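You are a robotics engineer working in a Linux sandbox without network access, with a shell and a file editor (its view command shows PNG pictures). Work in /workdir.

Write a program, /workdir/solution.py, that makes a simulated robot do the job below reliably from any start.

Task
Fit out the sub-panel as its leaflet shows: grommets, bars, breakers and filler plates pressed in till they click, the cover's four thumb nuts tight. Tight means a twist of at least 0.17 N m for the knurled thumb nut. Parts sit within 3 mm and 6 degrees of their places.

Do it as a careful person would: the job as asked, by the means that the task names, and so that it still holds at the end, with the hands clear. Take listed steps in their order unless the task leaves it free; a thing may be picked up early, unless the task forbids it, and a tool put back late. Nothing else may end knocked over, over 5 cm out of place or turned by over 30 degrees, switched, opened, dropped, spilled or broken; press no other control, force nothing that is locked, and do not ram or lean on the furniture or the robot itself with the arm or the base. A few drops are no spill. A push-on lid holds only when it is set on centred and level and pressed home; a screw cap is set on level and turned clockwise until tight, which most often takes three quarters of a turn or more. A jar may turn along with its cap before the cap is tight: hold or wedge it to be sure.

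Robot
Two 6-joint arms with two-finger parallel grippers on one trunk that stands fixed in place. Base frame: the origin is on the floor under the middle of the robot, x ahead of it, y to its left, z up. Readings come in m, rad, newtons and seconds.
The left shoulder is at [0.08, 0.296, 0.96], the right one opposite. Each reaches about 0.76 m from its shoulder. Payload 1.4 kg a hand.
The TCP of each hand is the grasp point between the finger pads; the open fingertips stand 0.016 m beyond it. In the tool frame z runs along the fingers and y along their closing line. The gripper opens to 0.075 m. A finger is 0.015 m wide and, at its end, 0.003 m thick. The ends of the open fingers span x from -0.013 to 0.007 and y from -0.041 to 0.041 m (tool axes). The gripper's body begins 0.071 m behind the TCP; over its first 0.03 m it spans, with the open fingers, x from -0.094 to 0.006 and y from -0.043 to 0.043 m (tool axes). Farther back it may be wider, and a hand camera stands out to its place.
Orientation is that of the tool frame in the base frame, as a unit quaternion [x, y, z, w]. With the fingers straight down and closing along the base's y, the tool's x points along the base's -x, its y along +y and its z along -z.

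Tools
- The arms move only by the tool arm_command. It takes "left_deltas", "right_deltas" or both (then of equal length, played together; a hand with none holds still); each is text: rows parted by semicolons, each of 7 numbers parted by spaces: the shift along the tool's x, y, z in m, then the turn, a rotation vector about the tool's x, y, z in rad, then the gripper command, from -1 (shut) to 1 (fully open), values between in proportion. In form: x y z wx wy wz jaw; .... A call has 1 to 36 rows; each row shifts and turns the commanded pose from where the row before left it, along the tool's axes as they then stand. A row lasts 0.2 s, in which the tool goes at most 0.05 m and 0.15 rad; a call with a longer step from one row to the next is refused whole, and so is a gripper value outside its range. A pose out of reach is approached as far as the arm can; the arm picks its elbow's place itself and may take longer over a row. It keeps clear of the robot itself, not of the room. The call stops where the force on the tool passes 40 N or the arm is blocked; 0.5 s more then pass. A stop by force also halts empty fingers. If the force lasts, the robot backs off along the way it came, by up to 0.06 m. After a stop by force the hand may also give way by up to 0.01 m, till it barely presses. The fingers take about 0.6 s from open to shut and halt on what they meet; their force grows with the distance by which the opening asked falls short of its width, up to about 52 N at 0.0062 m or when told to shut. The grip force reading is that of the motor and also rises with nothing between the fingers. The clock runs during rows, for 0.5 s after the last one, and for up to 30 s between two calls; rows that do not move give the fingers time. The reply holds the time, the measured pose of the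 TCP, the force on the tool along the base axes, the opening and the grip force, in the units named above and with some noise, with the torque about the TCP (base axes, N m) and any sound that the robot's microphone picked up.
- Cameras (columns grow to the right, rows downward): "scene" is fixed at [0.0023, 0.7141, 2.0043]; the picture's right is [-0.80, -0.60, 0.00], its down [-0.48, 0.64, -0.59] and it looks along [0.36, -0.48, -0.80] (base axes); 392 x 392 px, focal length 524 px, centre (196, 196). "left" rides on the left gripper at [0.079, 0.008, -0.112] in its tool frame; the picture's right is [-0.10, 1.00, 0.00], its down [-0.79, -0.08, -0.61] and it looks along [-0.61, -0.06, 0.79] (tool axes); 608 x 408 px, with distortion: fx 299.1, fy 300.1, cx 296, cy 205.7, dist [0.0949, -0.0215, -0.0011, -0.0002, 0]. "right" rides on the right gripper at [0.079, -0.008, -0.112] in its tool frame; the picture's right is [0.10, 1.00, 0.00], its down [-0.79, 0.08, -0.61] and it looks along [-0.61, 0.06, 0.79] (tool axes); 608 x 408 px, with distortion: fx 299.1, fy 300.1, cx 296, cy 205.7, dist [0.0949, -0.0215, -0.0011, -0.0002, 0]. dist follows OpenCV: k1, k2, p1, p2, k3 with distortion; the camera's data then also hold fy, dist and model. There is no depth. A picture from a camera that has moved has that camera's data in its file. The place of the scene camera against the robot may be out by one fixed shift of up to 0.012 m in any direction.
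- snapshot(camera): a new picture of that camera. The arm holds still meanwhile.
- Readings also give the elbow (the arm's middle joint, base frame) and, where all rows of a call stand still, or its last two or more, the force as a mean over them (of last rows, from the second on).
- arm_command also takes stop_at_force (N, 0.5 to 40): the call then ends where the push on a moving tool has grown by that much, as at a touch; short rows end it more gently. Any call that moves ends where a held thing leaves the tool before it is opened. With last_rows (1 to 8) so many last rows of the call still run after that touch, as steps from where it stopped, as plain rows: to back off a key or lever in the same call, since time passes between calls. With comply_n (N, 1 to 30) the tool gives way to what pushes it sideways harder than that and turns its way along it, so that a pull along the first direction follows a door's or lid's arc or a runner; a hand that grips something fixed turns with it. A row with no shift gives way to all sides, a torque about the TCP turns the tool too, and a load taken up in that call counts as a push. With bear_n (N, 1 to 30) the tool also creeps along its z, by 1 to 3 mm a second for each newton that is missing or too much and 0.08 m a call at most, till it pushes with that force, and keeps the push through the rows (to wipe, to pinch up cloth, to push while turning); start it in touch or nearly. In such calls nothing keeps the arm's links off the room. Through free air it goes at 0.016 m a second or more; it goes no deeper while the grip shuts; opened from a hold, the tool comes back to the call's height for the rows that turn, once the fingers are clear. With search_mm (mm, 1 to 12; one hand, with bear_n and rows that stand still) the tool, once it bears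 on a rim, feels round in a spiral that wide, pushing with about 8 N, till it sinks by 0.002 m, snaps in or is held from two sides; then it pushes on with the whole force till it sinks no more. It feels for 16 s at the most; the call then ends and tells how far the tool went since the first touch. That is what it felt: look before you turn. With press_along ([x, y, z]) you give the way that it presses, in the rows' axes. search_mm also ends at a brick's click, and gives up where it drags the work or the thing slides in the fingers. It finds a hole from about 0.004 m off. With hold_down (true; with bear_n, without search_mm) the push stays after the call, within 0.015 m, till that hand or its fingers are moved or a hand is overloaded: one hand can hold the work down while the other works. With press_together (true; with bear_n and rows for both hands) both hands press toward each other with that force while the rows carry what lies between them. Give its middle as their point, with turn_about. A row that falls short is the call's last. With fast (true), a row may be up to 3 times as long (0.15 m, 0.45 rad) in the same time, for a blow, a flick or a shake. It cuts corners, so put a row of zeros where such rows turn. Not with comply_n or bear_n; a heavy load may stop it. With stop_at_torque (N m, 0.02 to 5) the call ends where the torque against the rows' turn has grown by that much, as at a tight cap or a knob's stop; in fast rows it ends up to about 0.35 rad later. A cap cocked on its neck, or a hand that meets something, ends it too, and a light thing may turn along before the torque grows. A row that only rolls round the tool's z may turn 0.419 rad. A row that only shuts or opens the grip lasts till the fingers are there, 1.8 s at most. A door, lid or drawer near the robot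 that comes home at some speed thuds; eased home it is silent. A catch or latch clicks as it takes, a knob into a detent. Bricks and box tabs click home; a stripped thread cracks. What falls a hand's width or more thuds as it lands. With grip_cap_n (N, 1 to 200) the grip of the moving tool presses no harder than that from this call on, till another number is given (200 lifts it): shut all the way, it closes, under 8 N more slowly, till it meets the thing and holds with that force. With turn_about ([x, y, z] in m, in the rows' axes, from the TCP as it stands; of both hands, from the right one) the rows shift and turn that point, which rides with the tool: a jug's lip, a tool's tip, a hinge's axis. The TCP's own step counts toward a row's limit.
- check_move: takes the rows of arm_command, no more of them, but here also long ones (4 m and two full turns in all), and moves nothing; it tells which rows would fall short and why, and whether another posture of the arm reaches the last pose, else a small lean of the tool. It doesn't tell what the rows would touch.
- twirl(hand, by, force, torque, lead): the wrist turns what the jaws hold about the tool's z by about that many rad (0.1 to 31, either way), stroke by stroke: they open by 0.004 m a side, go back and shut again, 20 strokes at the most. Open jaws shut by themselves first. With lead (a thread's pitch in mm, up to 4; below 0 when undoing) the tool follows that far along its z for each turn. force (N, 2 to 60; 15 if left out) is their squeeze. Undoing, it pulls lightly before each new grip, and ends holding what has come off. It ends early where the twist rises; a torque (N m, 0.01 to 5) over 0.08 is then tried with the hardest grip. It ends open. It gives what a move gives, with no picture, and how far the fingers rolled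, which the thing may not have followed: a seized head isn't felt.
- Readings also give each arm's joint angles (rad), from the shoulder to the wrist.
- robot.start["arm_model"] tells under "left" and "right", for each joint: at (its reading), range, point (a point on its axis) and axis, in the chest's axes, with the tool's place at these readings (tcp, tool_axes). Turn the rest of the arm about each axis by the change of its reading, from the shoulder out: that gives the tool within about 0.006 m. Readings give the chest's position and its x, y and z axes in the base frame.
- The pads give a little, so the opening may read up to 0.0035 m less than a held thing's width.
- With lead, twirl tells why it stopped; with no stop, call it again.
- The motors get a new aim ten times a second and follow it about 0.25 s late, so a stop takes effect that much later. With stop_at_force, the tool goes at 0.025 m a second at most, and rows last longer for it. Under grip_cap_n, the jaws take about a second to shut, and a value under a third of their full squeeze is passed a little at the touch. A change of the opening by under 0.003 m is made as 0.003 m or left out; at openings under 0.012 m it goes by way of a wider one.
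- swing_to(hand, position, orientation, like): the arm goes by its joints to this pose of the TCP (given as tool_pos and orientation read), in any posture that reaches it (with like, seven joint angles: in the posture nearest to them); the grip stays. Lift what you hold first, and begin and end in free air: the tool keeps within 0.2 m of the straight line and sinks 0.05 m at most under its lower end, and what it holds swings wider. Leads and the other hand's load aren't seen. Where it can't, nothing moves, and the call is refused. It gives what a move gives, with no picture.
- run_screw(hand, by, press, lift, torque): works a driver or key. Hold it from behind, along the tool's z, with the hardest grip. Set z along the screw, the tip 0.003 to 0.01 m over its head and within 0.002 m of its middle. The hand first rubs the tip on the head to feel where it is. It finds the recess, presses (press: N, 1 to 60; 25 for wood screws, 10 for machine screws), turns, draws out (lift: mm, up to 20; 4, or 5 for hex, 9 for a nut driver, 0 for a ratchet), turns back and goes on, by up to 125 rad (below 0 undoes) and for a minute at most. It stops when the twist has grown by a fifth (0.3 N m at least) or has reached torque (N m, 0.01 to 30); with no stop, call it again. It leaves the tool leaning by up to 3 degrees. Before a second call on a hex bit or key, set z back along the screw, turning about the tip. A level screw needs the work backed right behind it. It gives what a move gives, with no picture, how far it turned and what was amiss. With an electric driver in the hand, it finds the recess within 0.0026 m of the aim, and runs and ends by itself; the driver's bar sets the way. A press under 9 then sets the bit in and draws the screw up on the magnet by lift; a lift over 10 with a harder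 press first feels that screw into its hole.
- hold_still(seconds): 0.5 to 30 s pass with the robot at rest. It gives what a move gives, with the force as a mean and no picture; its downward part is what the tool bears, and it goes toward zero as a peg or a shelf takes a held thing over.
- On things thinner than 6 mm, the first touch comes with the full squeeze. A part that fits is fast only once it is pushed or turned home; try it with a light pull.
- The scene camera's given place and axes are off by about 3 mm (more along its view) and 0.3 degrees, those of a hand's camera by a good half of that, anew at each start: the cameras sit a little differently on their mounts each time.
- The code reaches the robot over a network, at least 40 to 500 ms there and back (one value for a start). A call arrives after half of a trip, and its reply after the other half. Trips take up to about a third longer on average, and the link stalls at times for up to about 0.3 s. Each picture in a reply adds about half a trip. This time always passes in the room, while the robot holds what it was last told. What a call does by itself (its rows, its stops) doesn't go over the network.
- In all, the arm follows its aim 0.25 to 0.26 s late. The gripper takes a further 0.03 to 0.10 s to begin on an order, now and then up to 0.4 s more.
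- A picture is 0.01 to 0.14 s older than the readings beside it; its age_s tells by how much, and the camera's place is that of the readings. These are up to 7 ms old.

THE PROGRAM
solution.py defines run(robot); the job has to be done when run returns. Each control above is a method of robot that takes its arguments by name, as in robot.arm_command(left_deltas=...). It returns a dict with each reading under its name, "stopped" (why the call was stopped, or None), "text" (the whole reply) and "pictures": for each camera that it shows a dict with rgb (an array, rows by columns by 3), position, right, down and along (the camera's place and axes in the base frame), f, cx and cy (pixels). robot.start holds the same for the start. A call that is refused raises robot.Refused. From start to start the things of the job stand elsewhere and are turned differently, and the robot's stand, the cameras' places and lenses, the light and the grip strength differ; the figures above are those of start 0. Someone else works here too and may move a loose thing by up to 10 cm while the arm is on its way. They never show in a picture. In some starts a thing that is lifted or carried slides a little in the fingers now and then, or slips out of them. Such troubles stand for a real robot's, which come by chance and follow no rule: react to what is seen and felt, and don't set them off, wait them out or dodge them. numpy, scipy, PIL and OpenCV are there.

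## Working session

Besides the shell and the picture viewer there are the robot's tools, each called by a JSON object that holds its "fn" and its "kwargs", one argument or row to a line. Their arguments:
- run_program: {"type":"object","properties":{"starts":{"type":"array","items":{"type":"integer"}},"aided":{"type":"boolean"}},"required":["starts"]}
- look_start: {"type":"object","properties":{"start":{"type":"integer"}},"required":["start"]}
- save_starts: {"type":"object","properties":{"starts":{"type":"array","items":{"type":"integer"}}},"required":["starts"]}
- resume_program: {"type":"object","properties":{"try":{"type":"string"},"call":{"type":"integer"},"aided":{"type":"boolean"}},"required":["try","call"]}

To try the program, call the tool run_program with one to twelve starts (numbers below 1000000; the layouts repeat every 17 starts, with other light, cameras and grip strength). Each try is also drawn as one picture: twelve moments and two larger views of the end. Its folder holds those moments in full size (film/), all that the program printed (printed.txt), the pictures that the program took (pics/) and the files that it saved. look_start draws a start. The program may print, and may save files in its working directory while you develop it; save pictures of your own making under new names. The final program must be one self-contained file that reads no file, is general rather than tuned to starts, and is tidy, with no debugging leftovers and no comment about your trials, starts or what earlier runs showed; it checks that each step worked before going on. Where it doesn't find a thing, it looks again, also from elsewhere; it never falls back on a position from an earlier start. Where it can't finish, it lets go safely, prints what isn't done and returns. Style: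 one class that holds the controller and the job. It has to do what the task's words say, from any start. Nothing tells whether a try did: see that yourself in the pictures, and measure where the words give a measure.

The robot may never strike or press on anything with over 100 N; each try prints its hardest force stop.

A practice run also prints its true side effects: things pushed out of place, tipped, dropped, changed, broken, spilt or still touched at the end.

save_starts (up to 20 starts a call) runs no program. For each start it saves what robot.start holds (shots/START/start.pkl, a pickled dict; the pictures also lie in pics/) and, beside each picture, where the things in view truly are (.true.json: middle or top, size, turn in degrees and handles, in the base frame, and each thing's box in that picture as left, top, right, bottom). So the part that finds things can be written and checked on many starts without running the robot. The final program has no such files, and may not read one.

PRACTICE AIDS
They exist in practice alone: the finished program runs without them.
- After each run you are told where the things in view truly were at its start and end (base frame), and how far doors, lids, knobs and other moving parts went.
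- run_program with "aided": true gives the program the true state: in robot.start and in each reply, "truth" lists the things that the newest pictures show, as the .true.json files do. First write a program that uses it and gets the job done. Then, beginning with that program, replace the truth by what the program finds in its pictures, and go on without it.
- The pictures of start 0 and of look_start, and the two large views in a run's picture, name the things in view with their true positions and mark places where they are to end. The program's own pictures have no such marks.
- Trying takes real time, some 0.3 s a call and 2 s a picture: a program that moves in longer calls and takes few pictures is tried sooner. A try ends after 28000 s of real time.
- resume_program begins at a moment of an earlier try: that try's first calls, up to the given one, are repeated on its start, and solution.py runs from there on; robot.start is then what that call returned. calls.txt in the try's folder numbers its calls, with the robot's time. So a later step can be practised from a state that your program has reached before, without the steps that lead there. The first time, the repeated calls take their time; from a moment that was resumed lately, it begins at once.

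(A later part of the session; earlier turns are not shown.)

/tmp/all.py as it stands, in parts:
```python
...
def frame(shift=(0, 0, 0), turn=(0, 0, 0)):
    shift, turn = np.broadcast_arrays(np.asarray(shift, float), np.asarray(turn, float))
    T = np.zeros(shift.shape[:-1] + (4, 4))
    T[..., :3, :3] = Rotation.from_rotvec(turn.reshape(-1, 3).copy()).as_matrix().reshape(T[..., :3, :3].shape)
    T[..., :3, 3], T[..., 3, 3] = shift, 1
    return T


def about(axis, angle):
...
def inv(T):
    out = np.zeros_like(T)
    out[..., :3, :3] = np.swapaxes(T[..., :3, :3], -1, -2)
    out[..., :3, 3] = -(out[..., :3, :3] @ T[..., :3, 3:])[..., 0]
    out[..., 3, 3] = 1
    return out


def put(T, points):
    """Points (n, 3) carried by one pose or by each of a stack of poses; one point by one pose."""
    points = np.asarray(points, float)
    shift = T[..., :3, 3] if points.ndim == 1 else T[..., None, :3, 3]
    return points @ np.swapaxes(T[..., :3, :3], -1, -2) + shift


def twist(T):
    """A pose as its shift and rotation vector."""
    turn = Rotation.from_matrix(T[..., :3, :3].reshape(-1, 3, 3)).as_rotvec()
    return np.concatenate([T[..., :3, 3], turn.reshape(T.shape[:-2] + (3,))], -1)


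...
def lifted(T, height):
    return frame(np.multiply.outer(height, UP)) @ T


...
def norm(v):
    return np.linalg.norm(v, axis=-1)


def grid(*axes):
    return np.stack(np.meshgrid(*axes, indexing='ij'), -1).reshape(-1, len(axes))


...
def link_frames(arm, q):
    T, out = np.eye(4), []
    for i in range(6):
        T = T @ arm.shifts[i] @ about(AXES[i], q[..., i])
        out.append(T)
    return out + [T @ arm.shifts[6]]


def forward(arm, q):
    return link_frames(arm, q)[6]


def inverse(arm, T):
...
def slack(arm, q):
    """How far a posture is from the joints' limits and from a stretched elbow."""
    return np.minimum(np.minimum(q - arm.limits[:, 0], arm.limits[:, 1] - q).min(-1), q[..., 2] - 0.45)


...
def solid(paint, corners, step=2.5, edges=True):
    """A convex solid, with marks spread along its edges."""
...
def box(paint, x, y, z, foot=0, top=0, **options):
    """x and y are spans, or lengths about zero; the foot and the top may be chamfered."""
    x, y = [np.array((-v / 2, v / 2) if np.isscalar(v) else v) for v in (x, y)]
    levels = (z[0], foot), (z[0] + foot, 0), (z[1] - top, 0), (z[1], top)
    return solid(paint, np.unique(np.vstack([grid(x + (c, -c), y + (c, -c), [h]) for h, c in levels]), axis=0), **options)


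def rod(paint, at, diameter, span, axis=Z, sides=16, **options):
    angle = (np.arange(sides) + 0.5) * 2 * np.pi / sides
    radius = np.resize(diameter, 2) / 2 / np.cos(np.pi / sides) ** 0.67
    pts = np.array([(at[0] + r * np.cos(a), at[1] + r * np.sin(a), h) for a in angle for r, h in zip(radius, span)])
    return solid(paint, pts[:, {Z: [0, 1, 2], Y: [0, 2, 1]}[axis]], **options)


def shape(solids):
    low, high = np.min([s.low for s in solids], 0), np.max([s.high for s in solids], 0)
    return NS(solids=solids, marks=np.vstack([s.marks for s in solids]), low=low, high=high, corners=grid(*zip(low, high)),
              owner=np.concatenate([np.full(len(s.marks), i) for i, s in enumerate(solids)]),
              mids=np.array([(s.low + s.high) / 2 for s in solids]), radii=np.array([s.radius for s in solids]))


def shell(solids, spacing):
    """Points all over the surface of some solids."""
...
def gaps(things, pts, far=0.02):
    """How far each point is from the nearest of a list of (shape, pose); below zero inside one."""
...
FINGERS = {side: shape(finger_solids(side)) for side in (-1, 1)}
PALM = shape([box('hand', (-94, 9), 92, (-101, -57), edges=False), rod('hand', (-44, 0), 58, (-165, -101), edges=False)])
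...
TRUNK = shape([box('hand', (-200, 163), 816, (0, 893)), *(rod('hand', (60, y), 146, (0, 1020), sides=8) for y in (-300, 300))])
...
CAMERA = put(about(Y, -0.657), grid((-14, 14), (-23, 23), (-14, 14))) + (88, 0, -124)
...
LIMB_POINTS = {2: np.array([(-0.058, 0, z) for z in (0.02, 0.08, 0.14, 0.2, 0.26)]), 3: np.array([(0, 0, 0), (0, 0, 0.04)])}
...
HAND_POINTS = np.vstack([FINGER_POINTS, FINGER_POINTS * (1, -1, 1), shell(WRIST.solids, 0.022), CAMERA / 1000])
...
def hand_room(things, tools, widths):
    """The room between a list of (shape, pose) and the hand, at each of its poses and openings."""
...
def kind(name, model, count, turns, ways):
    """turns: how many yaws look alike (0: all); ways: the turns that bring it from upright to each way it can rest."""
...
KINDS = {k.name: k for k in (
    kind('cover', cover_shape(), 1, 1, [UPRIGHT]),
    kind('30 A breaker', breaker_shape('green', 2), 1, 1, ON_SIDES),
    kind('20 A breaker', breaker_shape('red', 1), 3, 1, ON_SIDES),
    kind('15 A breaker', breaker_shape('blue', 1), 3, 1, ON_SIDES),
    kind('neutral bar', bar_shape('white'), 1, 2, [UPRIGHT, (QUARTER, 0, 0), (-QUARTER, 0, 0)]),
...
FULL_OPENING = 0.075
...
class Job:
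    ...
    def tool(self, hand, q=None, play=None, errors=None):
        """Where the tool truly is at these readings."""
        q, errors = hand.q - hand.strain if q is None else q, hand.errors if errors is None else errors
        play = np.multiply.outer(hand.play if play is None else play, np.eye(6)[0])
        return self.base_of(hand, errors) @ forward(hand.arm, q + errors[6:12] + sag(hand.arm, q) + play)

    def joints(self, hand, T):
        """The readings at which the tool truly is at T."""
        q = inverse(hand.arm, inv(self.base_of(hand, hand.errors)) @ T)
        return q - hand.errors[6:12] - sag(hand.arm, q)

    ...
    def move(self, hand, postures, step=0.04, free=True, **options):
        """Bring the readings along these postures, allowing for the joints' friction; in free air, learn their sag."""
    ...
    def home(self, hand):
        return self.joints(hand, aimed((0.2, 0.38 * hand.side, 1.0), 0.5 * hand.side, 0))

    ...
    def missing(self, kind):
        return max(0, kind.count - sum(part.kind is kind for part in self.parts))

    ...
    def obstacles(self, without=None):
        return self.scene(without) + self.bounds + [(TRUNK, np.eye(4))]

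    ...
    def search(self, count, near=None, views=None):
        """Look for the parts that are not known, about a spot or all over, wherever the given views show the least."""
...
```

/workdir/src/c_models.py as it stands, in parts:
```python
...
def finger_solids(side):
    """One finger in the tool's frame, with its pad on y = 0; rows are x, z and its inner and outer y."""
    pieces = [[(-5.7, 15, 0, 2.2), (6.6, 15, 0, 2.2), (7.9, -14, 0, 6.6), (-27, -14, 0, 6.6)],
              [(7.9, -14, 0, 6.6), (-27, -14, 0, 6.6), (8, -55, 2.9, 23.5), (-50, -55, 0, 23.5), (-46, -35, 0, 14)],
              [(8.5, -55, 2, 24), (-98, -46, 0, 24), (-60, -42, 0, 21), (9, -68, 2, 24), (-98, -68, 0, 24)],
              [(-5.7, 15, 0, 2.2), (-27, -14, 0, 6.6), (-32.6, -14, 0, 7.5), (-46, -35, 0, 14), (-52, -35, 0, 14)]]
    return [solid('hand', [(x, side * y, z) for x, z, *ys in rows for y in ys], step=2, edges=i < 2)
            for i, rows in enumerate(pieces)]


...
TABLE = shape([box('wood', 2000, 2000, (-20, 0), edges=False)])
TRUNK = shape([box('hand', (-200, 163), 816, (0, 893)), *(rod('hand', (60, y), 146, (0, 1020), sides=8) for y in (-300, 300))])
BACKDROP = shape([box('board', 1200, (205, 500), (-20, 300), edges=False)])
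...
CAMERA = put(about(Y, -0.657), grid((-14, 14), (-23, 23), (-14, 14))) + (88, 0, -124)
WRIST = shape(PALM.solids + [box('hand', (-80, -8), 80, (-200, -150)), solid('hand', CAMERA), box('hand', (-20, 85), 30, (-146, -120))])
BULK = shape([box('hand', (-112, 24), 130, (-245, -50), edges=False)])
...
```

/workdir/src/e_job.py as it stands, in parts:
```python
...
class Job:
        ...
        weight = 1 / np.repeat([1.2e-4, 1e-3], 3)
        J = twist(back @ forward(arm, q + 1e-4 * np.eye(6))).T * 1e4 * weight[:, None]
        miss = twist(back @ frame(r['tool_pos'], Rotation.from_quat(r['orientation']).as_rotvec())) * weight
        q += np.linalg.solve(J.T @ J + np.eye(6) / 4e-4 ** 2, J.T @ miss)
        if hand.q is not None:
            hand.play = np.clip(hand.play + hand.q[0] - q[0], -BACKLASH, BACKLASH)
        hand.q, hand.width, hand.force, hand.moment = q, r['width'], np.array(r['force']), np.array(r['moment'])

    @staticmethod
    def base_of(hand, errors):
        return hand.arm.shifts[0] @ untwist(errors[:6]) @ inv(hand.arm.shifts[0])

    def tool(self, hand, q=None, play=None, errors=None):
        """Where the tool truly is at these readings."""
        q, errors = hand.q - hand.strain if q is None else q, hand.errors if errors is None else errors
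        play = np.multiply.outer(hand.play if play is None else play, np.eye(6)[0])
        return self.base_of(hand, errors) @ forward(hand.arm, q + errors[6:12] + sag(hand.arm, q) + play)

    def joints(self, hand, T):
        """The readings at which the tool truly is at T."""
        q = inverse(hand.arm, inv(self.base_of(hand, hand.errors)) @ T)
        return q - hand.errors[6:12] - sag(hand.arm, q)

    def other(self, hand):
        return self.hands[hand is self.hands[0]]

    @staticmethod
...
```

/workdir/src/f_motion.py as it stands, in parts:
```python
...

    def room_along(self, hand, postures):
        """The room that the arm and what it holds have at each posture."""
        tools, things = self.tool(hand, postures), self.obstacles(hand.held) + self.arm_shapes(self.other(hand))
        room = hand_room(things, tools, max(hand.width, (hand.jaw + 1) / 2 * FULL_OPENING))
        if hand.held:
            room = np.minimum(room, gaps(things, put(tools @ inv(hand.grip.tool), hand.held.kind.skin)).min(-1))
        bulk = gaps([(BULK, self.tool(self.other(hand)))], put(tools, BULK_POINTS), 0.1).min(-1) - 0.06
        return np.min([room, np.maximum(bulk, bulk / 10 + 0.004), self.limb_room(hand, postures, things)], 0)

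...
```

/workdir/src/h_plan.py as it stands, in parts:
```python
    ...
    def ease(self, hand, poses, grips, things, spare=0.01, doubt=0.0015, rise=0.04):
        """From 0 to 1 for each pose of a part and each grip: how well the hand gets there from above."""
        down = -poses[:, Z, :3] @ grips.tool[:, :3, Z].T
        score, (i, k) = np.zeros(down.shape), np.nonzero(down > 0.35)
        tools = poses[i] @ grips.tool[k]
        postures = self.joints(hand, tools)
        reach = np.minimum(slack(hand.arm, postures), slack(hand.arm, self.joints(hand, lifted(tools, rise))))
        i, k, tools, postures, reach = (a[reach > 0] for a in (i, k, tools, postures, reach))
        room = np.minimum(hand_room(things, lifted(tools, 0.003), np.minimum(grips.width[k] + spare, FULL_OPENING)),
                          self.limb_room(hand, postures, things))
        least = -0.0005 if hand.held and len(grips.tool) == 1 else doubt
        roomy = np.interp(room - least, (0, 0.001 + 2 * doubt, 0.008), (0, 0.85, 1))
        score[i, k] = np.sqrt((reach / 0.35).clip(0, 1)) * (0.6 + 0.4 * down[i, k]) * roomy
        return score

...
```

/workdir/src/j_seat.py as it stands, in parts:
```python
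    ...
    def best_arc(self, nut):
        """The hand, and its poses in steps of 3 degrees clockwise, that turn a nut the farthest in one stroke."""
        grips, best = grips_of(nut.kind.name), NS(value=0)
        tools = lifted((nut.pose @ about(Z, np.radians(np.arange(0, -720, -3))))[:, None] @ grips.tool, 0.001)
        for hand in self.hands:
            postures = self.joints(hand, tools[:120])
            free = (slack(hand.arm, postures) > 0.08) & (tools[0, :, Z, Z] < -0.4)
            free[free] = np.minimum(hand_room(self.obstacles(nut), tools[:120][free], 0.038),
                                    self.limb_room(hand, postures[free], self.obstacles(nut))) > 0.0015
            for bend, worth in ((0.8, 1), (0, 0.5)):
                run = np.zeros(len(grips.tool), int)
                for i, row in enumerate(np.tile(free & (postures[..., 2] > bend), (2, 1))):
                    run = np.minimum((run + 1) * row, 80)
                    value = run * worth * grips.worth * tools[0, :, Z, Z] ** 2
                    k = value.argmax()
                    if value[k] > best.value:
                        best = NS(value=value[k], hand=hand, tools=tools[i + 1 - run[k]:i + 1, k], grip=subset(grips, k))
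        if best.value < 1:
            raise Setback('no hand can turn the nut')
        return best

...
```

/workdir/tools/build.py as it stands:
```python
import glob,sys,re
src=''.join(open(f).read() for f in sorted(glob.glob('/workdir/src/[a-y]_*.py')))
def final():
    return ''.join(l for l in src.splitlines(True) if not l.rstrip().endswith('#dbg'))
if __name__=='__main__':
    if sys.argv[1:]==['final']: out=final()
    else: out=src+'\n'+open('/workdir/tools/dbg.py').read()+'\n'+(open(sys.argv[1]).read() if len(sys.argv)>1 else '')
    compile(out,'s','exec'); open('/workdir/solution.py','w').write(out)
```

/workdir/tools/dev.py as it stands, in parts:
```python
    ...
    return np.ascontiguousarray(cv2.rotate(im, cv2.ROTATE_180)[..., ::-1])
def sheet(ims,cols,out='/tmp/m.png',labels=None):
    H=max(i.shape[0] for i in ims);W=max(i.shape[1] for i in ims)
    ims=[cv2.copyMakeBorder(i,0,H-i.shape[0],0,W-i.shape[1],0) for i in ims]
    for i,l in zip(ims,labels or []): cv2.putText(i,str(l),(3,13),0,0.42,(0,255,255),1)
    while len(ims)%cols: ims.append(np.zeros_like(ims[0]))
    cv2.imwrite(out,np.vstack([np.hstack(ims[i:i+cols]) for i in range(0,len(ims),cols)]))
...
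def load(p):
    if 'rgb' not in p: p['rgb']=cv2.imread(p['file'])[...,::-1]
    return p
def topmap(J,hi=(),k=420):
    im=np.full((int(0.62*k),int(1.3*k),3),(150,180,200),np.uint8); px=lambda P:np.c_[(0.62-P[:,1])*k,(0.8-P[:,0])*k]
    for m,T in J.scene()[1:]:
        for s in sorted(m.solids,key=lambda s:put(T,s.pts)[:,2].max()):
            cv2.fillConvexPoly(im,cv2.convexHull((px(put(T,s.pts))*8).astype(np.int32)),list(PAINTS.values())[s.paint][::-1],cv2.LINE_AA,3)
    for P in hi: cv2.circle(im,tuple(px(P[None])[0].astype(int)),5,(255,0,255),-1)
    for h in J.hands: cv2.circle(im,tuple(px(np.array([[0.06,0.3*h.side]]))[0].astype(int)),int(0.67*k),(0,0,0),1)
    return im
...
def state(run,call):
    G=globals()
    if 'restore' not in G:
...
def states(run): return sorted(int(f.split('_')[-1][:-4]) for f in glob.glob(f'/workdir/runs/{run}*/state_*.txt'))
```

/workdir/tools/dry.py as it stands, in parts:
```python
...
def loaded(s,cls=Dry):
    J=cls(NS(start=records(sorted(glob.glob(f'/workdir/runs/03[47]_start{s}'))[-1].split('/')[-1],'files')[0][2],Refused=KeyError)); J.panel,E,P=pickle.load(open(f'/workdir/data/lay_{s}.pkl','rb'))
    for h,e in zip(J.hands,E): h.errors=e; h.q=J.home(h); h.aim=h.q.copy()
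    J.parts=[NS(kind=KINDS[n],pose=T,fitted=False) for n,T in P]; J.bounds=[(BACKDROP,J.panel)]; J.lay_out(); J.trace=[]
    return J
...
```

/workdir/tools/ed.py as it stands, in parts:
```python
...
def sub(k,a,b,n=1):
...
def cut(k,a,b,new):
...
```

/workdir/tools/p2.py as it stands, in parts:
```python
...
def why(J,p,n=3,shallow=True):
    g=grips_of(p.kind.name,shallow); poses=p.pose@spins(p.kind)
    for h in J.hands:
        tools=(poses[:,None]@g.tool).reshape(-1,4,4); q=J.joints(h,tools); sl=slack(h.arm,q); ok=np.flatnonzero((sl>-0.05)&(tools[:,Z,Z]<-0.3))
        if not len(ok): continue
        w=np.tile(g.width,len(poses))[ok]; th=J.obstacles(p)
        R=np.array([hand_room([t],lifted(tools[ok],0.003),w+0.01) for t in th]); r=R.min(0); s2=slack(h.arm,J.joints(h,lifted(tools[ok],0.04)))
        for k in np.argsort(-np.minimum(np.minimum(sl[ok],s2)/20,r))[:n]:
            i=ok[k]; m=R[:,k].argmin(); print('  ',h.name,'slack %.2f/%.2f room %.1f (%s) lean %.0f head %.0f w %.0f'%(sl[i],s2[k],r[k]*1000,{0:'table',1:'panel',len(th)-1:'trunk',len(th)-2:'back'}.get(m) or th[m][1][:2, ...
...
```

```bash
cd /workdir; cat > /tmp/x.py <<'E'
def run(robot):
    J=Job(robot); rng=np.random.default_rng(1); out=[]
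    for h in J.hands: h.jaw=-1; J.move(h,[J.home(h)])
    h=J.hands[0]
    pts=HAND_POINTS[HAND_POINTS[:,2]>-0.15]; pts=pts[rng.permutation(len(pts))]
    extra=np.c_[rng.uniform(-.1,.01,600),rng.choice([-.03,.03],600),rng.uniform(-.075,-.03,600)]
    pts=np.vstack([pts,extra])
    for n in range(1100):
        while True:
            T=about(Z,rng.uniform(-3.14,3.14))@about(Y,rng.uniform(0,1.7))@about(Z,rng.uniform(-3.14,3.14))@about(Y,np.pi)
            p=pts[rng.integers(len(pts))]; a=rng.choice([0.8,0.8,0.8,0.8,-0.6,1.5]); d=np.array([np.cos(a),0,np.sin(a)])
            at=np.array([0.164,rng.uniform(-0.02,0.14),0.874 if a>0 else 0.786])-(0.03 if a>1 else 0)*np.eye(3)[0]
            T=frame(at-put(T,p))@T
            P=frame(np.outer(np.arange(0.04,-0.03,-0.002),d))@T
            H=put(P[0],HAND_POINTS)
            if ((H[:,0]<0.164)&(np.abs(H[:,2]-0.83)<0.044)).any(): continue
            q=inverse(h.arm,P); sl=slack(h.arm,q)
            if sl.min()>0.03: break
        A=np.concatenate([forward(h.arm,h.aim)[None],P]); rows=twist(inv(A[:-1])@A[1:])
        try: r=robot.check_move(**{h.name+'_deltas':';'.join(' '.join(f'{v:.6f}' for v in (*row,-1)) for row in rows)})
        except robot.Refused as e: r={'text':'REF '+str(e)}
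        out.append((h.name,P,q,r['text'],d))
    _pickle.dump((out,robot.start['arm_model']),open('probe.pkl','wb'))
E
python3 tools/build.py /tmp/x.py
```

```text
(no output)
```

{"fn": "run_program", "kwargs": {
  "starts": [31],
  "aided": true
}}

```text
start 31: the program ran to its end; ended at 373 s after 1102 calls; force stops 0; side effects: none; picture: runs/040_start31/film.png
truly, at the start (base frame, m): panel cover middle [0.33, -0.518, 0.751], turned -162.0 degrees; cable grommet middle [0.414, 0.157, 0.75], turned 156.0 degrees; cable grommet middle [0.326, 0.067, 0.75], turned -165.0 degrees; cable grommet middle [0.306, -0.33, 0.75], turned 114.0 degrees; neutral bar middle [0.231, 0.077, 0.748], turned 173.0 degrees; ground bar middle [0.263, 0.281, 0.751], turned -97.0 degrees; twenty amp breaker middle [0.449, 0.07, 0.777], turned 82.0 degrees; fifteen amp breaker middle [0.197, 0.268, 0.752], turned 153.0 degrees; fifteen amp breaker middle [0.467, 0.235, 0.752], turned 103.0 degrees; twenty amp breaker middle [0.355, 0.37, 0.752], turned 78.0 degrees; fifteen amp breaker middle [0.432, 0.305, 0.752], turned 134.0 degrees; twenty amp breaker middle [0.326, 0.173, 0.752], turned 100.0 degrees; thirty amp breaker middle [0.485, 0.15, 0.766], turned -89.0 degrees; knurled thumb nut middle [0.236, -0.143, 0.747], turned -91.0 degrees; knurled thumb nut middle [0.19, 0.365, 0.747], turned -22.0 degrees; filler plate middle [0.252, 0.157, 0.749], turned 179.0 degrees
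truly, at the end (base frame, m): panel cover middle [0.33, -0.518, 0.751], turned -162.0 degrees; cable grommet middle [0.414, 0.157, 0.75], turned 156.0 degrees; cable grommet middle [0.326, 0.067, 0.75], turned -165.0 degrees; cable grommet middle [0.306, -0.33, 0.75], turned 114.0 degrees; neutral bar middle [0.231, 0.077, 0.748], turned 173.0 degrees; ground bar middle [0.263, 0.281, 0.751], turned -97.0 degrees; twenty amp breaker middle [0.449, 0.07, 0.777], turned 82.0 degrees; fifteen amp breaker middle [0.197, 0.268, 0.752], turned 153.0 degrees; fifteen amp breaker middle [0.467, 0.235, 0.752], turned 103.0 degrees; twenty amp breaker middle [0.355, 0.37, 0.752], turned 78.0 degrees; fifteen amp breaker middle [0.432, 0.305, 0.752], turned 134.0 degrees; twenty amp breaker middle [0.326, 0.173, 0.752], turned 100.0 degrees; thirty amp breaker middle [0.485, 0.15, 0.766], turned -89.0 degrees; knurled thumb nut middle [0.234, -0.251, 0.747], turned -79.0 degrees; knurled thumb nut middle [0.19, -0.139, 0.747], turned -19.0 degrees; knurled thumb nut middle [0.236, -0.143, 0.747], turned -91.0 degrees
```

```bash
cd /workdir; tools/r <<'E'
import re,collections
out,am=pickle.load(open('/workdir/runs/040_start31/probe.pkl','rb'))
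print(collections.Counter(re.sub(r'[\d.]+','',o[3].split('(')[-1].split(';')[0])[-70:] for o in out))
D=[]
for n,P,q,t,d in out:
    m=re.search(r"\(row (\d+): the arm would meet the robot's body; short by ([\d.]+) m and ([\d.]+)",t)
    if m and int(m[1])>3:
        k=int(m[1])-1; D.append((frame(d*float(m[2]))@P[k],d,float(m[2]),float(m[3])))
print(len(D), collections.Counter(d[2] for d in D), collections.Counter(d[3] for d in D))
pickle.dump(D,open('/tmp/D2.pkl','wb'))
T=np.array([d[0] for d in D]); dd=np.array([d[1] for d in D])
tip=put(T,np.array([[x,y,.016] for x in(-.0055,.0065) for y in(-.0015,.0015)]))
H=put(T,HAND_POINTS)
s=(dd[:,2]>0.9)&(T[:,2,2]<-0.8)&(tip[:,:,0].max(1)<0.15); print('top',np.sort(tip[s][:,:,2].min(1)).round(4))
E
```

```text
Counter({"row : the arm would meet the robot's body": 960, ' is at the shoulder)': 128, 'every row is in reach': 11, "row : the arm can't take that pose from this posture": 1})
826 Counter({0.004: 411, 0.005: 213, 0.003: 201, 0.006: 1}) Counter({0.0: 826})
top [0.8587 0.8588 0.8588 0.8589 0.859  0.859  0.8593 0.8593 0.8594 0.8594 0.8595 0.8595 0.8596 0.8596 0.8597 0.8597 0.8598 0.8598 0.8598 0.8598 0.8598 0.8598 0.8598 0.8599 0.8599 0.8599 0.86   0.86
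 0.86   0.86   0.86   0.86   0.86   0.8601 0.8601 0.8602 0.8602 0.8602 0.8602 0.8602 0.8602 0.8603 0.8603 0.8603 0.8603 0.8603 0.8604 0.8604 0.8604 0.8604 0.8605 0.8605 0.8605 0.8606 0.8607 0.8608
 0.8608 0.8609 0.8609 0.8609 0.861  0.861  0.8611 0.8611 0.8612 0.8613 0.8617 0.868 ]
```

```bash
cd /workdir; tools/r <<'E'
from scipy.optimize import least_squares
D=pickle.load(open('/tmp/D2.pkl','rb'))
T=np.array([d[0] for d in D]); dd=np.array([d[1] for d in D])
def sd(P,a,lo,hi):
    d=np.stack([P[...,0]-a,np.abs(P[...,2]-(lo+hi)/2)-(hi-lo)/2],-1)
    return norm(d.clip(0))+d.max(-1).clip(max=0)
fp=np.vstack([shell(FINGERS[s].solids,0.002)+(0,-s*0.00075,0) for s in(-1,1)])
body=shell([box('hand',(-94,6),86,(-101,-71))],0.003); motor=shell([rod('hand',(-44,0),58,(-165,-101))],0.004); cam=put(about(Y,-0.657),grid(*[np.linspace(-.0125,.0125,6)]*3))+(.088,.009,-.124)
allp=np.vstack([fp,body,motor,cam]); P=put(T,allp)
x=[.164,.79,.86]; k=sd(P,*x).argmin(1); sel=(allp[k,2]>-0.012)&(allp[k,0]>0)
r=least_squares(lambda x:(sd(P[sel][:,fp.shape[0]*0:len(fp)],*x[:3]).min(1)-x[3])*1000,[.16,.79,.855,.004],loss='soft_l1',x_scale=1e-3); print(sel.sum(),r.x.round(4),np.percentile(r.fun,[5,25,50,75,95]).round(1))
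x=r.x; d=(sd(P,*x[:3])-x[3])*1000; k=d.argmin(1); m=d.min(1)
import collections
G=collections.defaultdict(list)
for i in range(len(T)):
    p=allp[k[i]]*1000; G[tuple(int(v) for v in np.round(np.array([p[0]/12,abs(p[1])/12,p[2]/12]))*12)].append(m[i])
print('; '.join(f'{key} {len(G[key])} {np.percentile(G[key],[10,50,90]).round().astype(int)}' for key in sorted(G,key=lambda k:(-k[2],k[0])) if len(G[key])>3))
# carve
g=grid(np.arange(-.12,.12,.002),np.arange(-.06,.06,.002),np.arange(-.18,.03,.002)).astype(np.float32); free=np.zeros(len(g),np.int16)
for t in T: free+=sd(put(t.astype(np.float32),g),*x[:3])<x[3]
V=(free<1).reshape(120,60,105); pickle.dump(V,open('/tmp/V.pkl','wb'))
ims=[]
hp=HAND_POINTS
a=cv2.resize((V.any(1)*120+V[:,42]*60+V[:,46]*60).T.astype(np.uint8),None,fx=5,fy=5,interpolation=0); a=cv2.cvtColor(a,cv2.COLOR_GRAY2BGR)
for p in hp: cv2.circle(a,(int((p[0]+.121)*2500),int((p[2]+.181)*2500)),1,(0,0,255),-1)
b=cv2.resize((V[:66].any(0)*200).T.astype(np.uint8),None,fx=5,fy=5,interpolation=0); b=cv2.cvtColor(b,cv2.COLOR_GRAY2BGR)
for p in hp[hp[:,0]<0.012]: cv2.circle(b,(int((p[1]+.061)*2500),int((p[2]+.181)*2500)),1,(0,0,255),-1)
cv2.imwrite('/tmp/m.png',np.hstack([a,b]))
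E
```

```text
237 [0.1595 0.7953 0.8559 0.005 ] [-1.2 -0.5 -0.   0.4  1.1]
(-12, 0, 12) 34 [-1  0  1]; (0, 0, 12) 190 [0 0 1]; (12, 0, 12) 179 [-1  0  1]; (-24, 0, 0) 14 [-2 -1  1]; (-12, 0, 0) 12 [-1 -1  0]; (0, 0, 0) 5 [0 0 1]; (12, 0, 0) 35 [-1  0  0]; (-36, 12, -12) 19 [-2 -1  0]; (-24, 12, -12) 11 [-2 -1 -1]; (12, 12, -12) 7 [-1 -1  0]; (12, 0, -12) 15 [-2  0  1]; (-48, 12, -24) 7 [-1  1  1]; (-36, 12, -24) 15 [-1  0  1]; (12, 12, -24) 20 [-1 -1  1]; (-48, 12, -36) 14 [0 1 2]; (12, 12, -36) 26 [-1  0  1]; (-96, 12, -48) 10 [-7 -7 -4]; (-96, 24, -48) 52 [-10  -7  -2]; (-84, 24, -48) 9 [-6 -5 -3]; (-72, 24, -48) 16 [-3 -3 -1]; (-60, 24, -48) 6 [-1  2  3]; (12, 24, -48) 9 [-1  0  1]; (12, 24, -60) 10 [-3 -1  1]; (-96, 48, -72) 22 [-5 -4  0]; (-84, 48, -72) 5 [-1 -1  0]; (-24, 48, -72) 4 [-6 -5 -2]; (0, 48, -72) 18 [-5 -1  1]; (96, 24, -108) 9 [-5 -3 -2]; (96, 0, -108) 7 [-2 -1  0]; (108, 0, -132) 7 [-6 -5 -4]; (108, 24, -132) 6 [-6 -4  5]
```

View /tmp/m.png

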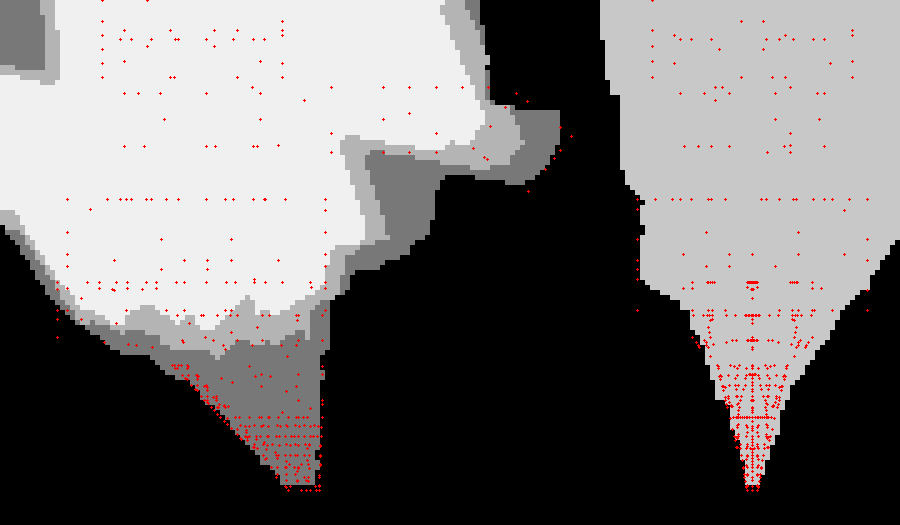

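```bash
cd /workdir/tools; cat ed.py; sed -n '/^def gaps/,/^def /p;/^def shell/,/^def /p;/^def solid/,/^def /p;/^def shape/,/^def /p;/^def box/,/^def /p;/^def rod/,/^def /p' ../src/b_vision.py
```

```text
import glob
def path(k): return glob.glob(f'/workdir/src/{k}_*.py')[0]
def sub(k,a,b,n=1):
    f=path(k); s=open(f).read(); assert a in s,(f,a); open(f,'w').write(s.replace(a,b,n))
def cut(k,a,b,new):
    f=path(k); s=open(f).read(); i=s.index(a); j=s.index(b,i+1) if b else len(s); open(f,'w').write(s[:i]+new+s[j:])
def solid(paint, corners, step=2.5, edges=True):
    """A convex solid, with marks spread along its edges."""
    pts = np.array(corners, float) / 1000
    hull = ConvexHull(pts)
    planes, face = np.unique(np.round(hull.equations, 6) + 0.0, axis=0, return_inverse=True)
    marks = []
    for i, neighbours in enumerate(hull.neighbors if edges else []):
        for j in neighbours:
            if i < j and face[i] != face[j]:
                a, b = pts[list(set(hull.simplices[i]) & set(hull.simplices[j]))]
                count = max(1, round(norm(b - a) * 1000 / step))
                for t in (np.arange(count) + 0.5) / count:
                    marks.append([*(a + t * (b - a)), *(b - a) / norm(b - a), *planes[face[i], :3], *planes[face[j], :3]])
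    low, high = pts.min(0), pts.max(0)
    return NS(paint=PAINT[paint], planes=planes, pts=pts, faces=pts[hull.simplices], normals=hull.equations[:, :3],
              low=low, high=high, radius=norm(pts - (low + high) / 2).max(), marks=np.array(marks).reshape(-1, 12))


def box(paint, x, y, z, foot=0, top=0, **options):
def box(paint, x, y, z, foot=0, top=0, **options):
    """x and y are spans, or lengths about zero; the foot and the top may be chamfered."""
    x, y = [np.array((-v / 2, v / 2) if np.isscalar(v) else v) for v in (x, y)]
    levels = (z[0], foot), (z[0] + foot, 0), (z[1] - top, 0), (z[1], top)
    return solid(paint, np.unique(np.vstack([grid(x + (c, -c), y + (c, -c), [h]) for h, c in levels]), axis=0), **options)


def rod(paint, at, diameter, span, axis=Z, sides=16, **options):
def rod(paint, at, diameter, span, axis=Z, sides=16, **options):
    angle = (np.arange(sides) + 0.5) * 2 * np.pi / sides
    radius = np.resize(diameter, 2) / 2 / np.cos(np.pi / sides) ** 0.67
    pts = np.array([(at[0] + r * np.cos(a), at[1] + r * np.sin(a), h) for a in angle for r, h in zip(radius, span)])
    return solid(paint, pts[:, {Z: [0, 1, 2], Y: [0, 2, 1]}[axis]], **options)


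def shape(solids):
def shape(solids):
    low, high = np.min([s.low for s in solids], 0), np.max([s.high for s in solids], 0)
    return NS(solids=solids, marks=np.vstack([s.marks for s in solids]), low=low, high=high, corners=grid(*zip(low, high)),
              owner=np.concatenate([np.full(len(s.marks), i) for i, s in enumerate(solids)]),
              mids=np.array([(s.low + s.high) / 2 for s in solids]), radii=np.array([s.radius for s in solids]))


def shell(solids, spacing):
def shell(solids, spacing):
    """Points all over the surface of some solids."""
    pts = [s.pts for s in solids]
    for corners in np.vstack([s.faces for s in solids]):
        n = int(np.ceil(2 * norm(corners - np.roll(corners, 1, 0)).max() / spacing))
        share = grid(np.arange(n + 1), np.arange(n + 1)) / n
        pts.append(corners[0] + share[share.sum(1) <= 1] @ (corners[1:] - corners[0]))
    pts = np.vstack(pts)
    return pts[np.unique(np.round(pts / spacing), axis=0, return_index=True)[1]]


def gaps(things, pts, far=0.02):
def gaps(things, pts, far=0.02):
    """How far each point is from the nearest of a list of (shape, pose); below zero inside one."""
    flat = np.ascontiguousarray(pts.reshape(-1, 3).T)
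    out, low, high = np.full(flat.shape[1], far), flat.min(1, initial=9) - far, flat.max(1, initial=-9) + far
    for model, T in things:
        corners = put(T, model.corners)
        if (corners.min(0) < high).all() and (corners.max(0) > low).all():
            local = T[:3, :3].T @ (flat - T[:3, 3:])
            near = np.flatnonzero((np.abs(local - model.corners.mean(0)[:, None]) < (model.high - model.low)[:, None] / 2 + far).all(0))
            local = local[:, near]
            for s in model.solids if len(near) else ():
                if s.high[Z] - s.low[Z] > 4e-4:
                    out[near] = np.minimum(out[near], (s.planes[:, :3] @ local + s.planes[:, 3:]).max(0))
    return out.reshape(pts.shape[:-1])


def cast(scene, rays):
```

```bash
cd /workdir/tools; cat > /tmp/e.py <<'E'
from ed import *
sub('c',"[(8.5, -55, 2, 24), (-98, -46, 0, 24), (-60, -42, 0, 21), (9, -68, 2, 24), (-98, -68, 0, 24)],",
 "[(8.5, -55, 2, 24), (-76, -46, 0, 24), (-60, -42, 0, 21), (9, -68, 2, 24), (-97, -68, 0, 24), (-97, -60, 0, 24)],")
sub('c',"TRUNK = shape([box('hand', (-200, 163), 816, (0, 893)), *(rod('hand', (60, y), 146, (0, 1020), sides=8) for y in (-300, 300))])",
 "TRUNK = shape([box('hand', (-200, 161), 810, (793, 858)), box('hand', (-200, 110), 810, (0, 880)),\n               *(rod('hand', (60, y), 146, (800, 1020), sides=8) for y in (-300, 300))])")
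sub('c',"WRIST = shape(PALM.solids + [box('hand', (-80, -8), 80, (-200, -150)), solid('hand', CAMERA), box('hand', (-20, 85), 30, (-146, -120))])",
 "WRIST = shape([box('hand', (-95, 8), 89, (-101, -68)), PALM.solids[1], box('hand', (-80, -8), 80, (-200, -150)),\n               solid('hand', CAMERA), box('hand', (-20, 85), 30, (-146, -120))])")
cut('f',"    @staticmethod\n    def limb_room","    def room_along",'''    @staticmethod
    def limb_room(hand, postures, things):
        frames = link_frames(hand.arm, postures)
        return gaps(things, np.concatenate([put(frames[j], pts) for j, pts in LIMB_POINTS.items()], -2), 0.07).min(-1) - 0.038

    def arm_room(self, hand, postures, things, widths):
        """The room between an arm and some things. The robot goes by its readings to keep clear of its own trunk."""
        room = np.minimum(hand_room(things, self.tool(hand, postures), widths), self.limb_room(hand, postures, things))
        return np.minimum(room, hand_room([(TRUNK, np.eye(4))], forward(hand.arm, postures + hand.bias), widths) - 0.002)

''')
sub('f',"        room = hand_room(things, tools, max(hand.width, (hand.jaw + 1) / 2 * FULL_OPENING))","        room = self.arm_room(hand, postures, things, max(hand.width, (hand.jaw + 1) / 2 * FULL_OPENING))")
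sub('f',"        return np.min([room, np.maximum(bulk, bulk / 10 + 0.004), self.limb_room(hand, postures, things)], 0)","        return np.minimum(room, np.maximum(bulk, bulk / 10 + 0.004))")
sub('h','''        room = np.minimum(hand_room(things, lifted(tools, 0.003), np.minimum(grips.width[k] + spare, FULL_OPENING)),
                          self.limb_room(hand, postures, things))
''','''        room = self.arm_room(hand, self.joints(hand, lifted(tools, 0.003)), things, np.minimum(grips.width[k] + spare, FULL_OPENING))
''')
sub('h',"i, k, tools, postures, reach = (a[reach > 0] for a in (i, k, tools, postures, reach))","i, k, tools, reach = (a[reach > 0] for a in (i, k, tools, reach))")
sub('h','''        postures = self.joints(hand, tools)
        reach = np.minimum(slack(hand.arm, postures), slack(hand.arm, self.joints(hand, lifted(tools, rise))))
''','''        reach = np.min([slack(hand.arm, self.joints(hand, lifted(tools, height))) for height in (0, rise)], 0)
''')
sub('j','''            free[free] = np.minimum(hand_room(self.obstacles(nut), tools[:120][free], 0.038),
                                    self.limb_room(hand, postures[free], self.obstacles(nut))) > 0.0015
''','''            free[free] = self.arm_room(hand, postures[free], self.obstacles(nut), 0.038) > 0.0015
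''')
E
PYTHONPATH=. python3 /tmp/e.py; ./r <<'E'
for s in (23,29,31,32,33,35,36,39):
    run=f'038_start{s}'; J=state(run,states(run)[0]); print(s,len(J.parts),[k.name for k in KINDS.values() if J.missing(k)],twist(J.panel).round(3)[[0,1,5]])
    pickle.dump((J.panel,[h.errors for h in J.hands],[(p.kind.name,p.pose) for p in J.parts]),open(f'/workdir/data/lay_{100+s}.pkl','wb'))
E
sed -i "s|f'/workdir/runs/03\[47\]_start{s}'|f'/workdir/runs/03[478]_start{s%100}'|" dry.py; sed -i 's/hand_room(\[t\],lifted(tools\[ok\],0.003),w+0.01) for t in th\])/hand_room([t],lifted(tools[ok],0.003),w+0.01) for t in th]+[J.arm_room(h,q[ok],[],w+0.01)])/; s/len(th)-1:.trunk./len(th):"cmd",len(th)-1:"trunk"/' p2.py; ./par dry.py "[123,17,30]" "[131,26]"
```

```text
23 19 [] [ 0.432 -0.026 -1.563]
29 19 [] [ 0.476 -0.124 -1.558]
31 19 [] [ 0.361 -0.136 -1.583]
32 18 ['grommet'] [ 0.424  0.02  -1.565]
33 19 [] [ 0.415  0.026 -1.549]
35 19 [] [ 0.575 -0.088 -1.584]
36 19 [] [ 0.47  -0.133 -1.578]
39 19 [] [ 0.516 -0.137 -1.579]
123 68s 177MB 0:l78 1:r55 2:l16sl73 3:l46h 4:l46h 5:l34h 6:l41 7:l28h 8:l14h 9:l14hh 10:r04hh 11:r02sFAIL(there is no  [[0.16, -0.1]]) 12:r38sr96 13:l99a240/0 14:r91a231/6 15:r96a240/0 16:l40a225/12 17:l35 18:l40sr87
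17 17s 177MB 0:r65 1:r73 2:FAIL(no grommet w [[0.71, 0.04]]) 3:l34h 4:l41 5:l55 6:l30 7:l25h 8:l13h 9:r30 10:l12h 11:l02sl16h 12:r38sr77 13:l98a231/6 14:r85a99/42 15:r85a240/6 16:l75a66/48 17:r33 18:l35sr70
30 27s 193MB 0:r78 1:l72 2:r55 3:l12h 4:l41h 5:l24h 6:l17h 7:r20h 8:l00hh 9:l34 10:l14h 11:l12h 12:r97 13:l99a240/6 14:r96a153/18 15:r99a240/0 16:l89a114/36 17:l26sr52 18:l44sr87
131 114s 179MB 0:r78 1:l77 2:r66 3:FAIL(no neutral b [[0.22, 0.07]]) 4:l85 5:l33h 6:l24h 7:l41sr84 8:l24h 9:l16h 10:l23h 11:l16sr47 12:r99 13:l96a240/0 14:FAIL(no thumb nut [[0.18, -0.14], [0.22, -0.26], [0.23, -0.15]]) 15:FAIL(no thumb nut [[0.22, -0.26], [0.23, -0.15]]) 16:FAIL(no thumb nut [[0.23, -0.15]]) 17:r54 18:FAIL(no filler pl [[0.18, -0.07]])
26 26s 179MB 0:l78 1:l54 2:-- 3:l43h 4:l35h 5:l26sl66 6:l37 7:l23h 8:l09hhFAIL(there is no  [[0.34, 0.0]]) 9:l34 10:l11sl29 11:l05sl20h 12:r93 13:l99a240/6 14:r89a108/36 15:r99a240/6 16:l85a108/42 17:r47 18:l35sr70
```

```bash
cd /workdir/tools; python3 p2.py "[(131,.22,.07),(131,.18,-.14),(131,.22,-.26),(131,.23,-.15),(131,.18,-.07),(123,.255,.017),(30,.604,.148)]"; ./r <<'E'
from dry import *
ims=[topmap(loaded(s),k=480) for s in (131,123,30,17)]
sheet(ims,2,labels=[131,123,30,17])
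E
```

```text
131 neutral bar [0.224 0.073 0.748] [0.1 1.  0. ] [-0. -0.  1.]
   left slack 0.99/0.85 room -2.5 (panel) lean 0 head 25 w 22 [-0.76  0.56  2.02  0.55  0.01 -0.6 ]
   left slack 1.00/0.86 room -2.7 (panel) lean 0 head 25 w 22 [-0.78  0.54  2.05  0.54  0.01 -0.61]
   left slack 0.99/0.85 room -2.9 (panel) lean 0 head 25 w 22 [-0.75  0.59  1.99  0.55  0.01 -0.58]
   right slack 0.21/0.21 room -1.5 (panel) lean 12 head 172 w 22 [ 1.11  0.78  1.58  0.8  -0.21 -1.85]
   right slack 0.21/0.21 room -1.5 (panel) lean 12 head 172 w 22 [ 1.11  0.79  1.59  0.79 -0.21 -1.85]
   right slack 0.20/0.20 room -2.0 (panel) lean 12 head 172 w 22 [ 1.1   0.79  1.58  0.8  -0.21 -1.86]
131 thumb nut [ 0.18  -0.143  0.748] [0. 0. 1.] [0. 1. 0.]
   left slack 0.54/0.43 room -1.0 (panel) lean 6 head 180 w 24 [-1.16  1.03  1.13  1.    0.12 -1.13]
   left slack 0.28/0.18 room -2.2 (panel) lean 24 head 180 w 24 [-1.08  1.25  0.82  1.26  0.39 -1.02]
   left slack 0.41/0.41 room -2.3 (panel) lean 6 head -150 w 24 [-1.15  0.88  1.43  0.8   0.12 -1.65]
   right slack 0.84/0.72 room -2.2 (panel) lean 24 head 180 w 24 [ 0.61  0.58  2.21  0.66 -0.24  0.62]
   right slack 0.65/0.68 room -2.6 (panel) lean 12 head 170 w 24 [ 0.63  0.39  2.41  0.46 -0.15  0.84]
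   right slack 0.72/0.74 room -2.6 (panel) lean 24 head 160 w 24 [ 0.5   0.52  2.34  0.54 -0.31  0.85]
131 thumb nut [ 0.224 -0.257  0.748] [0. 0. 1.] [-0.  1.  0.]
   left slack 0.22/0.13 room -1.6 (panel) lean 36 head -130 w 24 [-1.18  1.28  0.67  0.84  0.57  1.01]
   left slack 0.46/0.40 room -1.7 (panel) lean 30 head -100 w 24 [-1.24  1.15  0.91  0.57  0.26  0.46]
   left slack 0.43/0.38 room -1.7 (panel) lean 42 head -130 w 24 [-1.14  1.2   0.88  0.66  0.67  1.02]
   right slack 0.07/0.07 room -1.7 (panel) lean 48 head 90 w 24 [-0.33  0.31  2.66  0.49 -0.76 -1.99]
   right slack 0.06/0.06 room -1.7 (panel) lean 48 head 90 w 24 [-0.33  0.31  2.66  0.49 -0.76 -2.  ]
   right slack 0.34/0.38 room -1.8 (panel) lean 24 head 90 w 24 [-0.36  0.31  2.71  0.25 -0.38  1.23]
131 thumb nut [ 0.227 -0.147  0.748] [0. 0. 1.] [0. 1. 0.]
   left slack -0.01/-0.01 room -1.1 (panel) lean 24 head 180 w 24 [-1.14  1.12  0.92  1.26  0.4   2.06]
   left slack -0.00/-0.01 room -1.1 (panel) lean 24 head 180 w 24 [-1.14  1.13  0.93  1.25  0.4   2.06]
   left slack 0.37/0.37 room -1.1 (panel) lean 24 head -160 w 24 [-1.13  1.01  1.14  1.01  0.44  1.69]
   right slack -0.02/-0.02 room -1.2 (panel) lean 30 head 150 w 24 [ 0.56  0.37  2.37  0.64 -0.46 -2.08]
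   right slack 0.76/0.80 room -1.6 (panel) lean 6 head 180 w 24 [ 0.6   0.42  2.3   0.47 -0.06  0.64]
   right slack 0.14/0.14 room -1.7 (panel) lean 42 head 130 w 24 [ 0.4   0.4   2.42  0.56 -0.69 -1.92]
131 filler plate [ 0.178 -0.068  0.75 ] [0. 0. 1.] [-0.6  0.8  0. ]
   left slack -0.01/-0.11 room -5.9 (trunk) lean 24 head 126 w 11 [-1.18  1.34  0.66  1.54  0.12 -0.19]
   left slack -0.01/-0.12 room -5.9 (trunk) lean 24 head 126 w 11 [-1.18  1.33  0.65  1.55  0.12 -0.19]
   left slack -0.03/-0.14 room -5.2 (panel) lean 24 head 126 w 11 [-1.18  1.36  0.61  1.57  0.12 -0.19]
   right slack 0.55/0.57 room -3.2 (panel) lean 36 head 126 w 11 [ 0.54  0.52  2.5   0.17 -0.63  1.49]
   right slack 0.52/0.52 room -3.5 (panel) lean 30 head 126 w 11 [ 0.57  0.46  2.52  0.17 -0.53  1.54]
   right slack 0.45/0.45 room -3.8 (panel) lean 24 head 126 w 11 [ 0.63  0.4   2.53  0.18 -0.43  1.61]
123 15 A breaker [0.254 0.016 0.752] [-0.5 -0.8  0. ] [-0.8  0.5  0. ]
   left slack 0.08/0.09 room 4.0 (panel) lean 6 head 57 w 46 [-0.98  0.56  1.98  0.69 -0.06 -1.97]
   left slack 0.05/0.06 room 3.4 (cmd) lean 6 head 57 w 10 [-1.01  0.59  1.94  0.7  -0.06 -2.01]
   left slack 1.00/0.86 room 2.4 (panel) lean 6 head -33 w 65 [-0.95  0.55  2.01  0.53 -0.   -0.37]
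   right slack 0.99/0.85 room 6.0 (trunk) lean 6 head 57 w 10 [ 1.    0.56  1.99  0.55 -0.01  0.08]
   right slack 0.47/0.47 room 5.8 (cmd) lean 30 head 147 w 65 [ 0.92  0.65  1.83  0.77 -0.53 -1.59]
   right slack 0.45/0.45 room 5.5 (panel) lean 30 head 147 w 65 [ 0.91  0.66  1.82  0.78 -0.53 -1.61]
30 20 A breaker [0.604 0.145 0.752] [0. 1. 0.] [ 1. -0.  0.]
   left slack 0.30/0.19 room 2.0 (panel) lean 18 head -2 w 65 [-0.29  1.22  0.75  0.91 -0.09 -0.32]
   left slack 0.50/0.44 room -0.6 (panel) lean 30 head -2 w 65 [-0.29  1.15  0.95  0.58 -0.14 -0.3 ]
   left slack 0.47/0.41 room -1.0 (panel) lean 30 head -2 w 65 [-0.29  1.17  0.92  0.58 -0.14 -0.3 ]
   right slack 0.07/0.12 room -10.2 (table) lean 66 head -2 w 65 [0.86 1.52 0.52 0.16 0.79 0.51]
   right slack 0.13/0.18 room -12.8 ([0.39 0.16]) lean 66 head -2 w 65 [0.87 1.5  0.58 0.12 0.8  0.52]
   right slack 0.13/0.18 room -12.8 ([0.39 0.16]) lean 66 head -2 w 65 [0.87 1.51 0.58 0.12 0.8  0.52]
```

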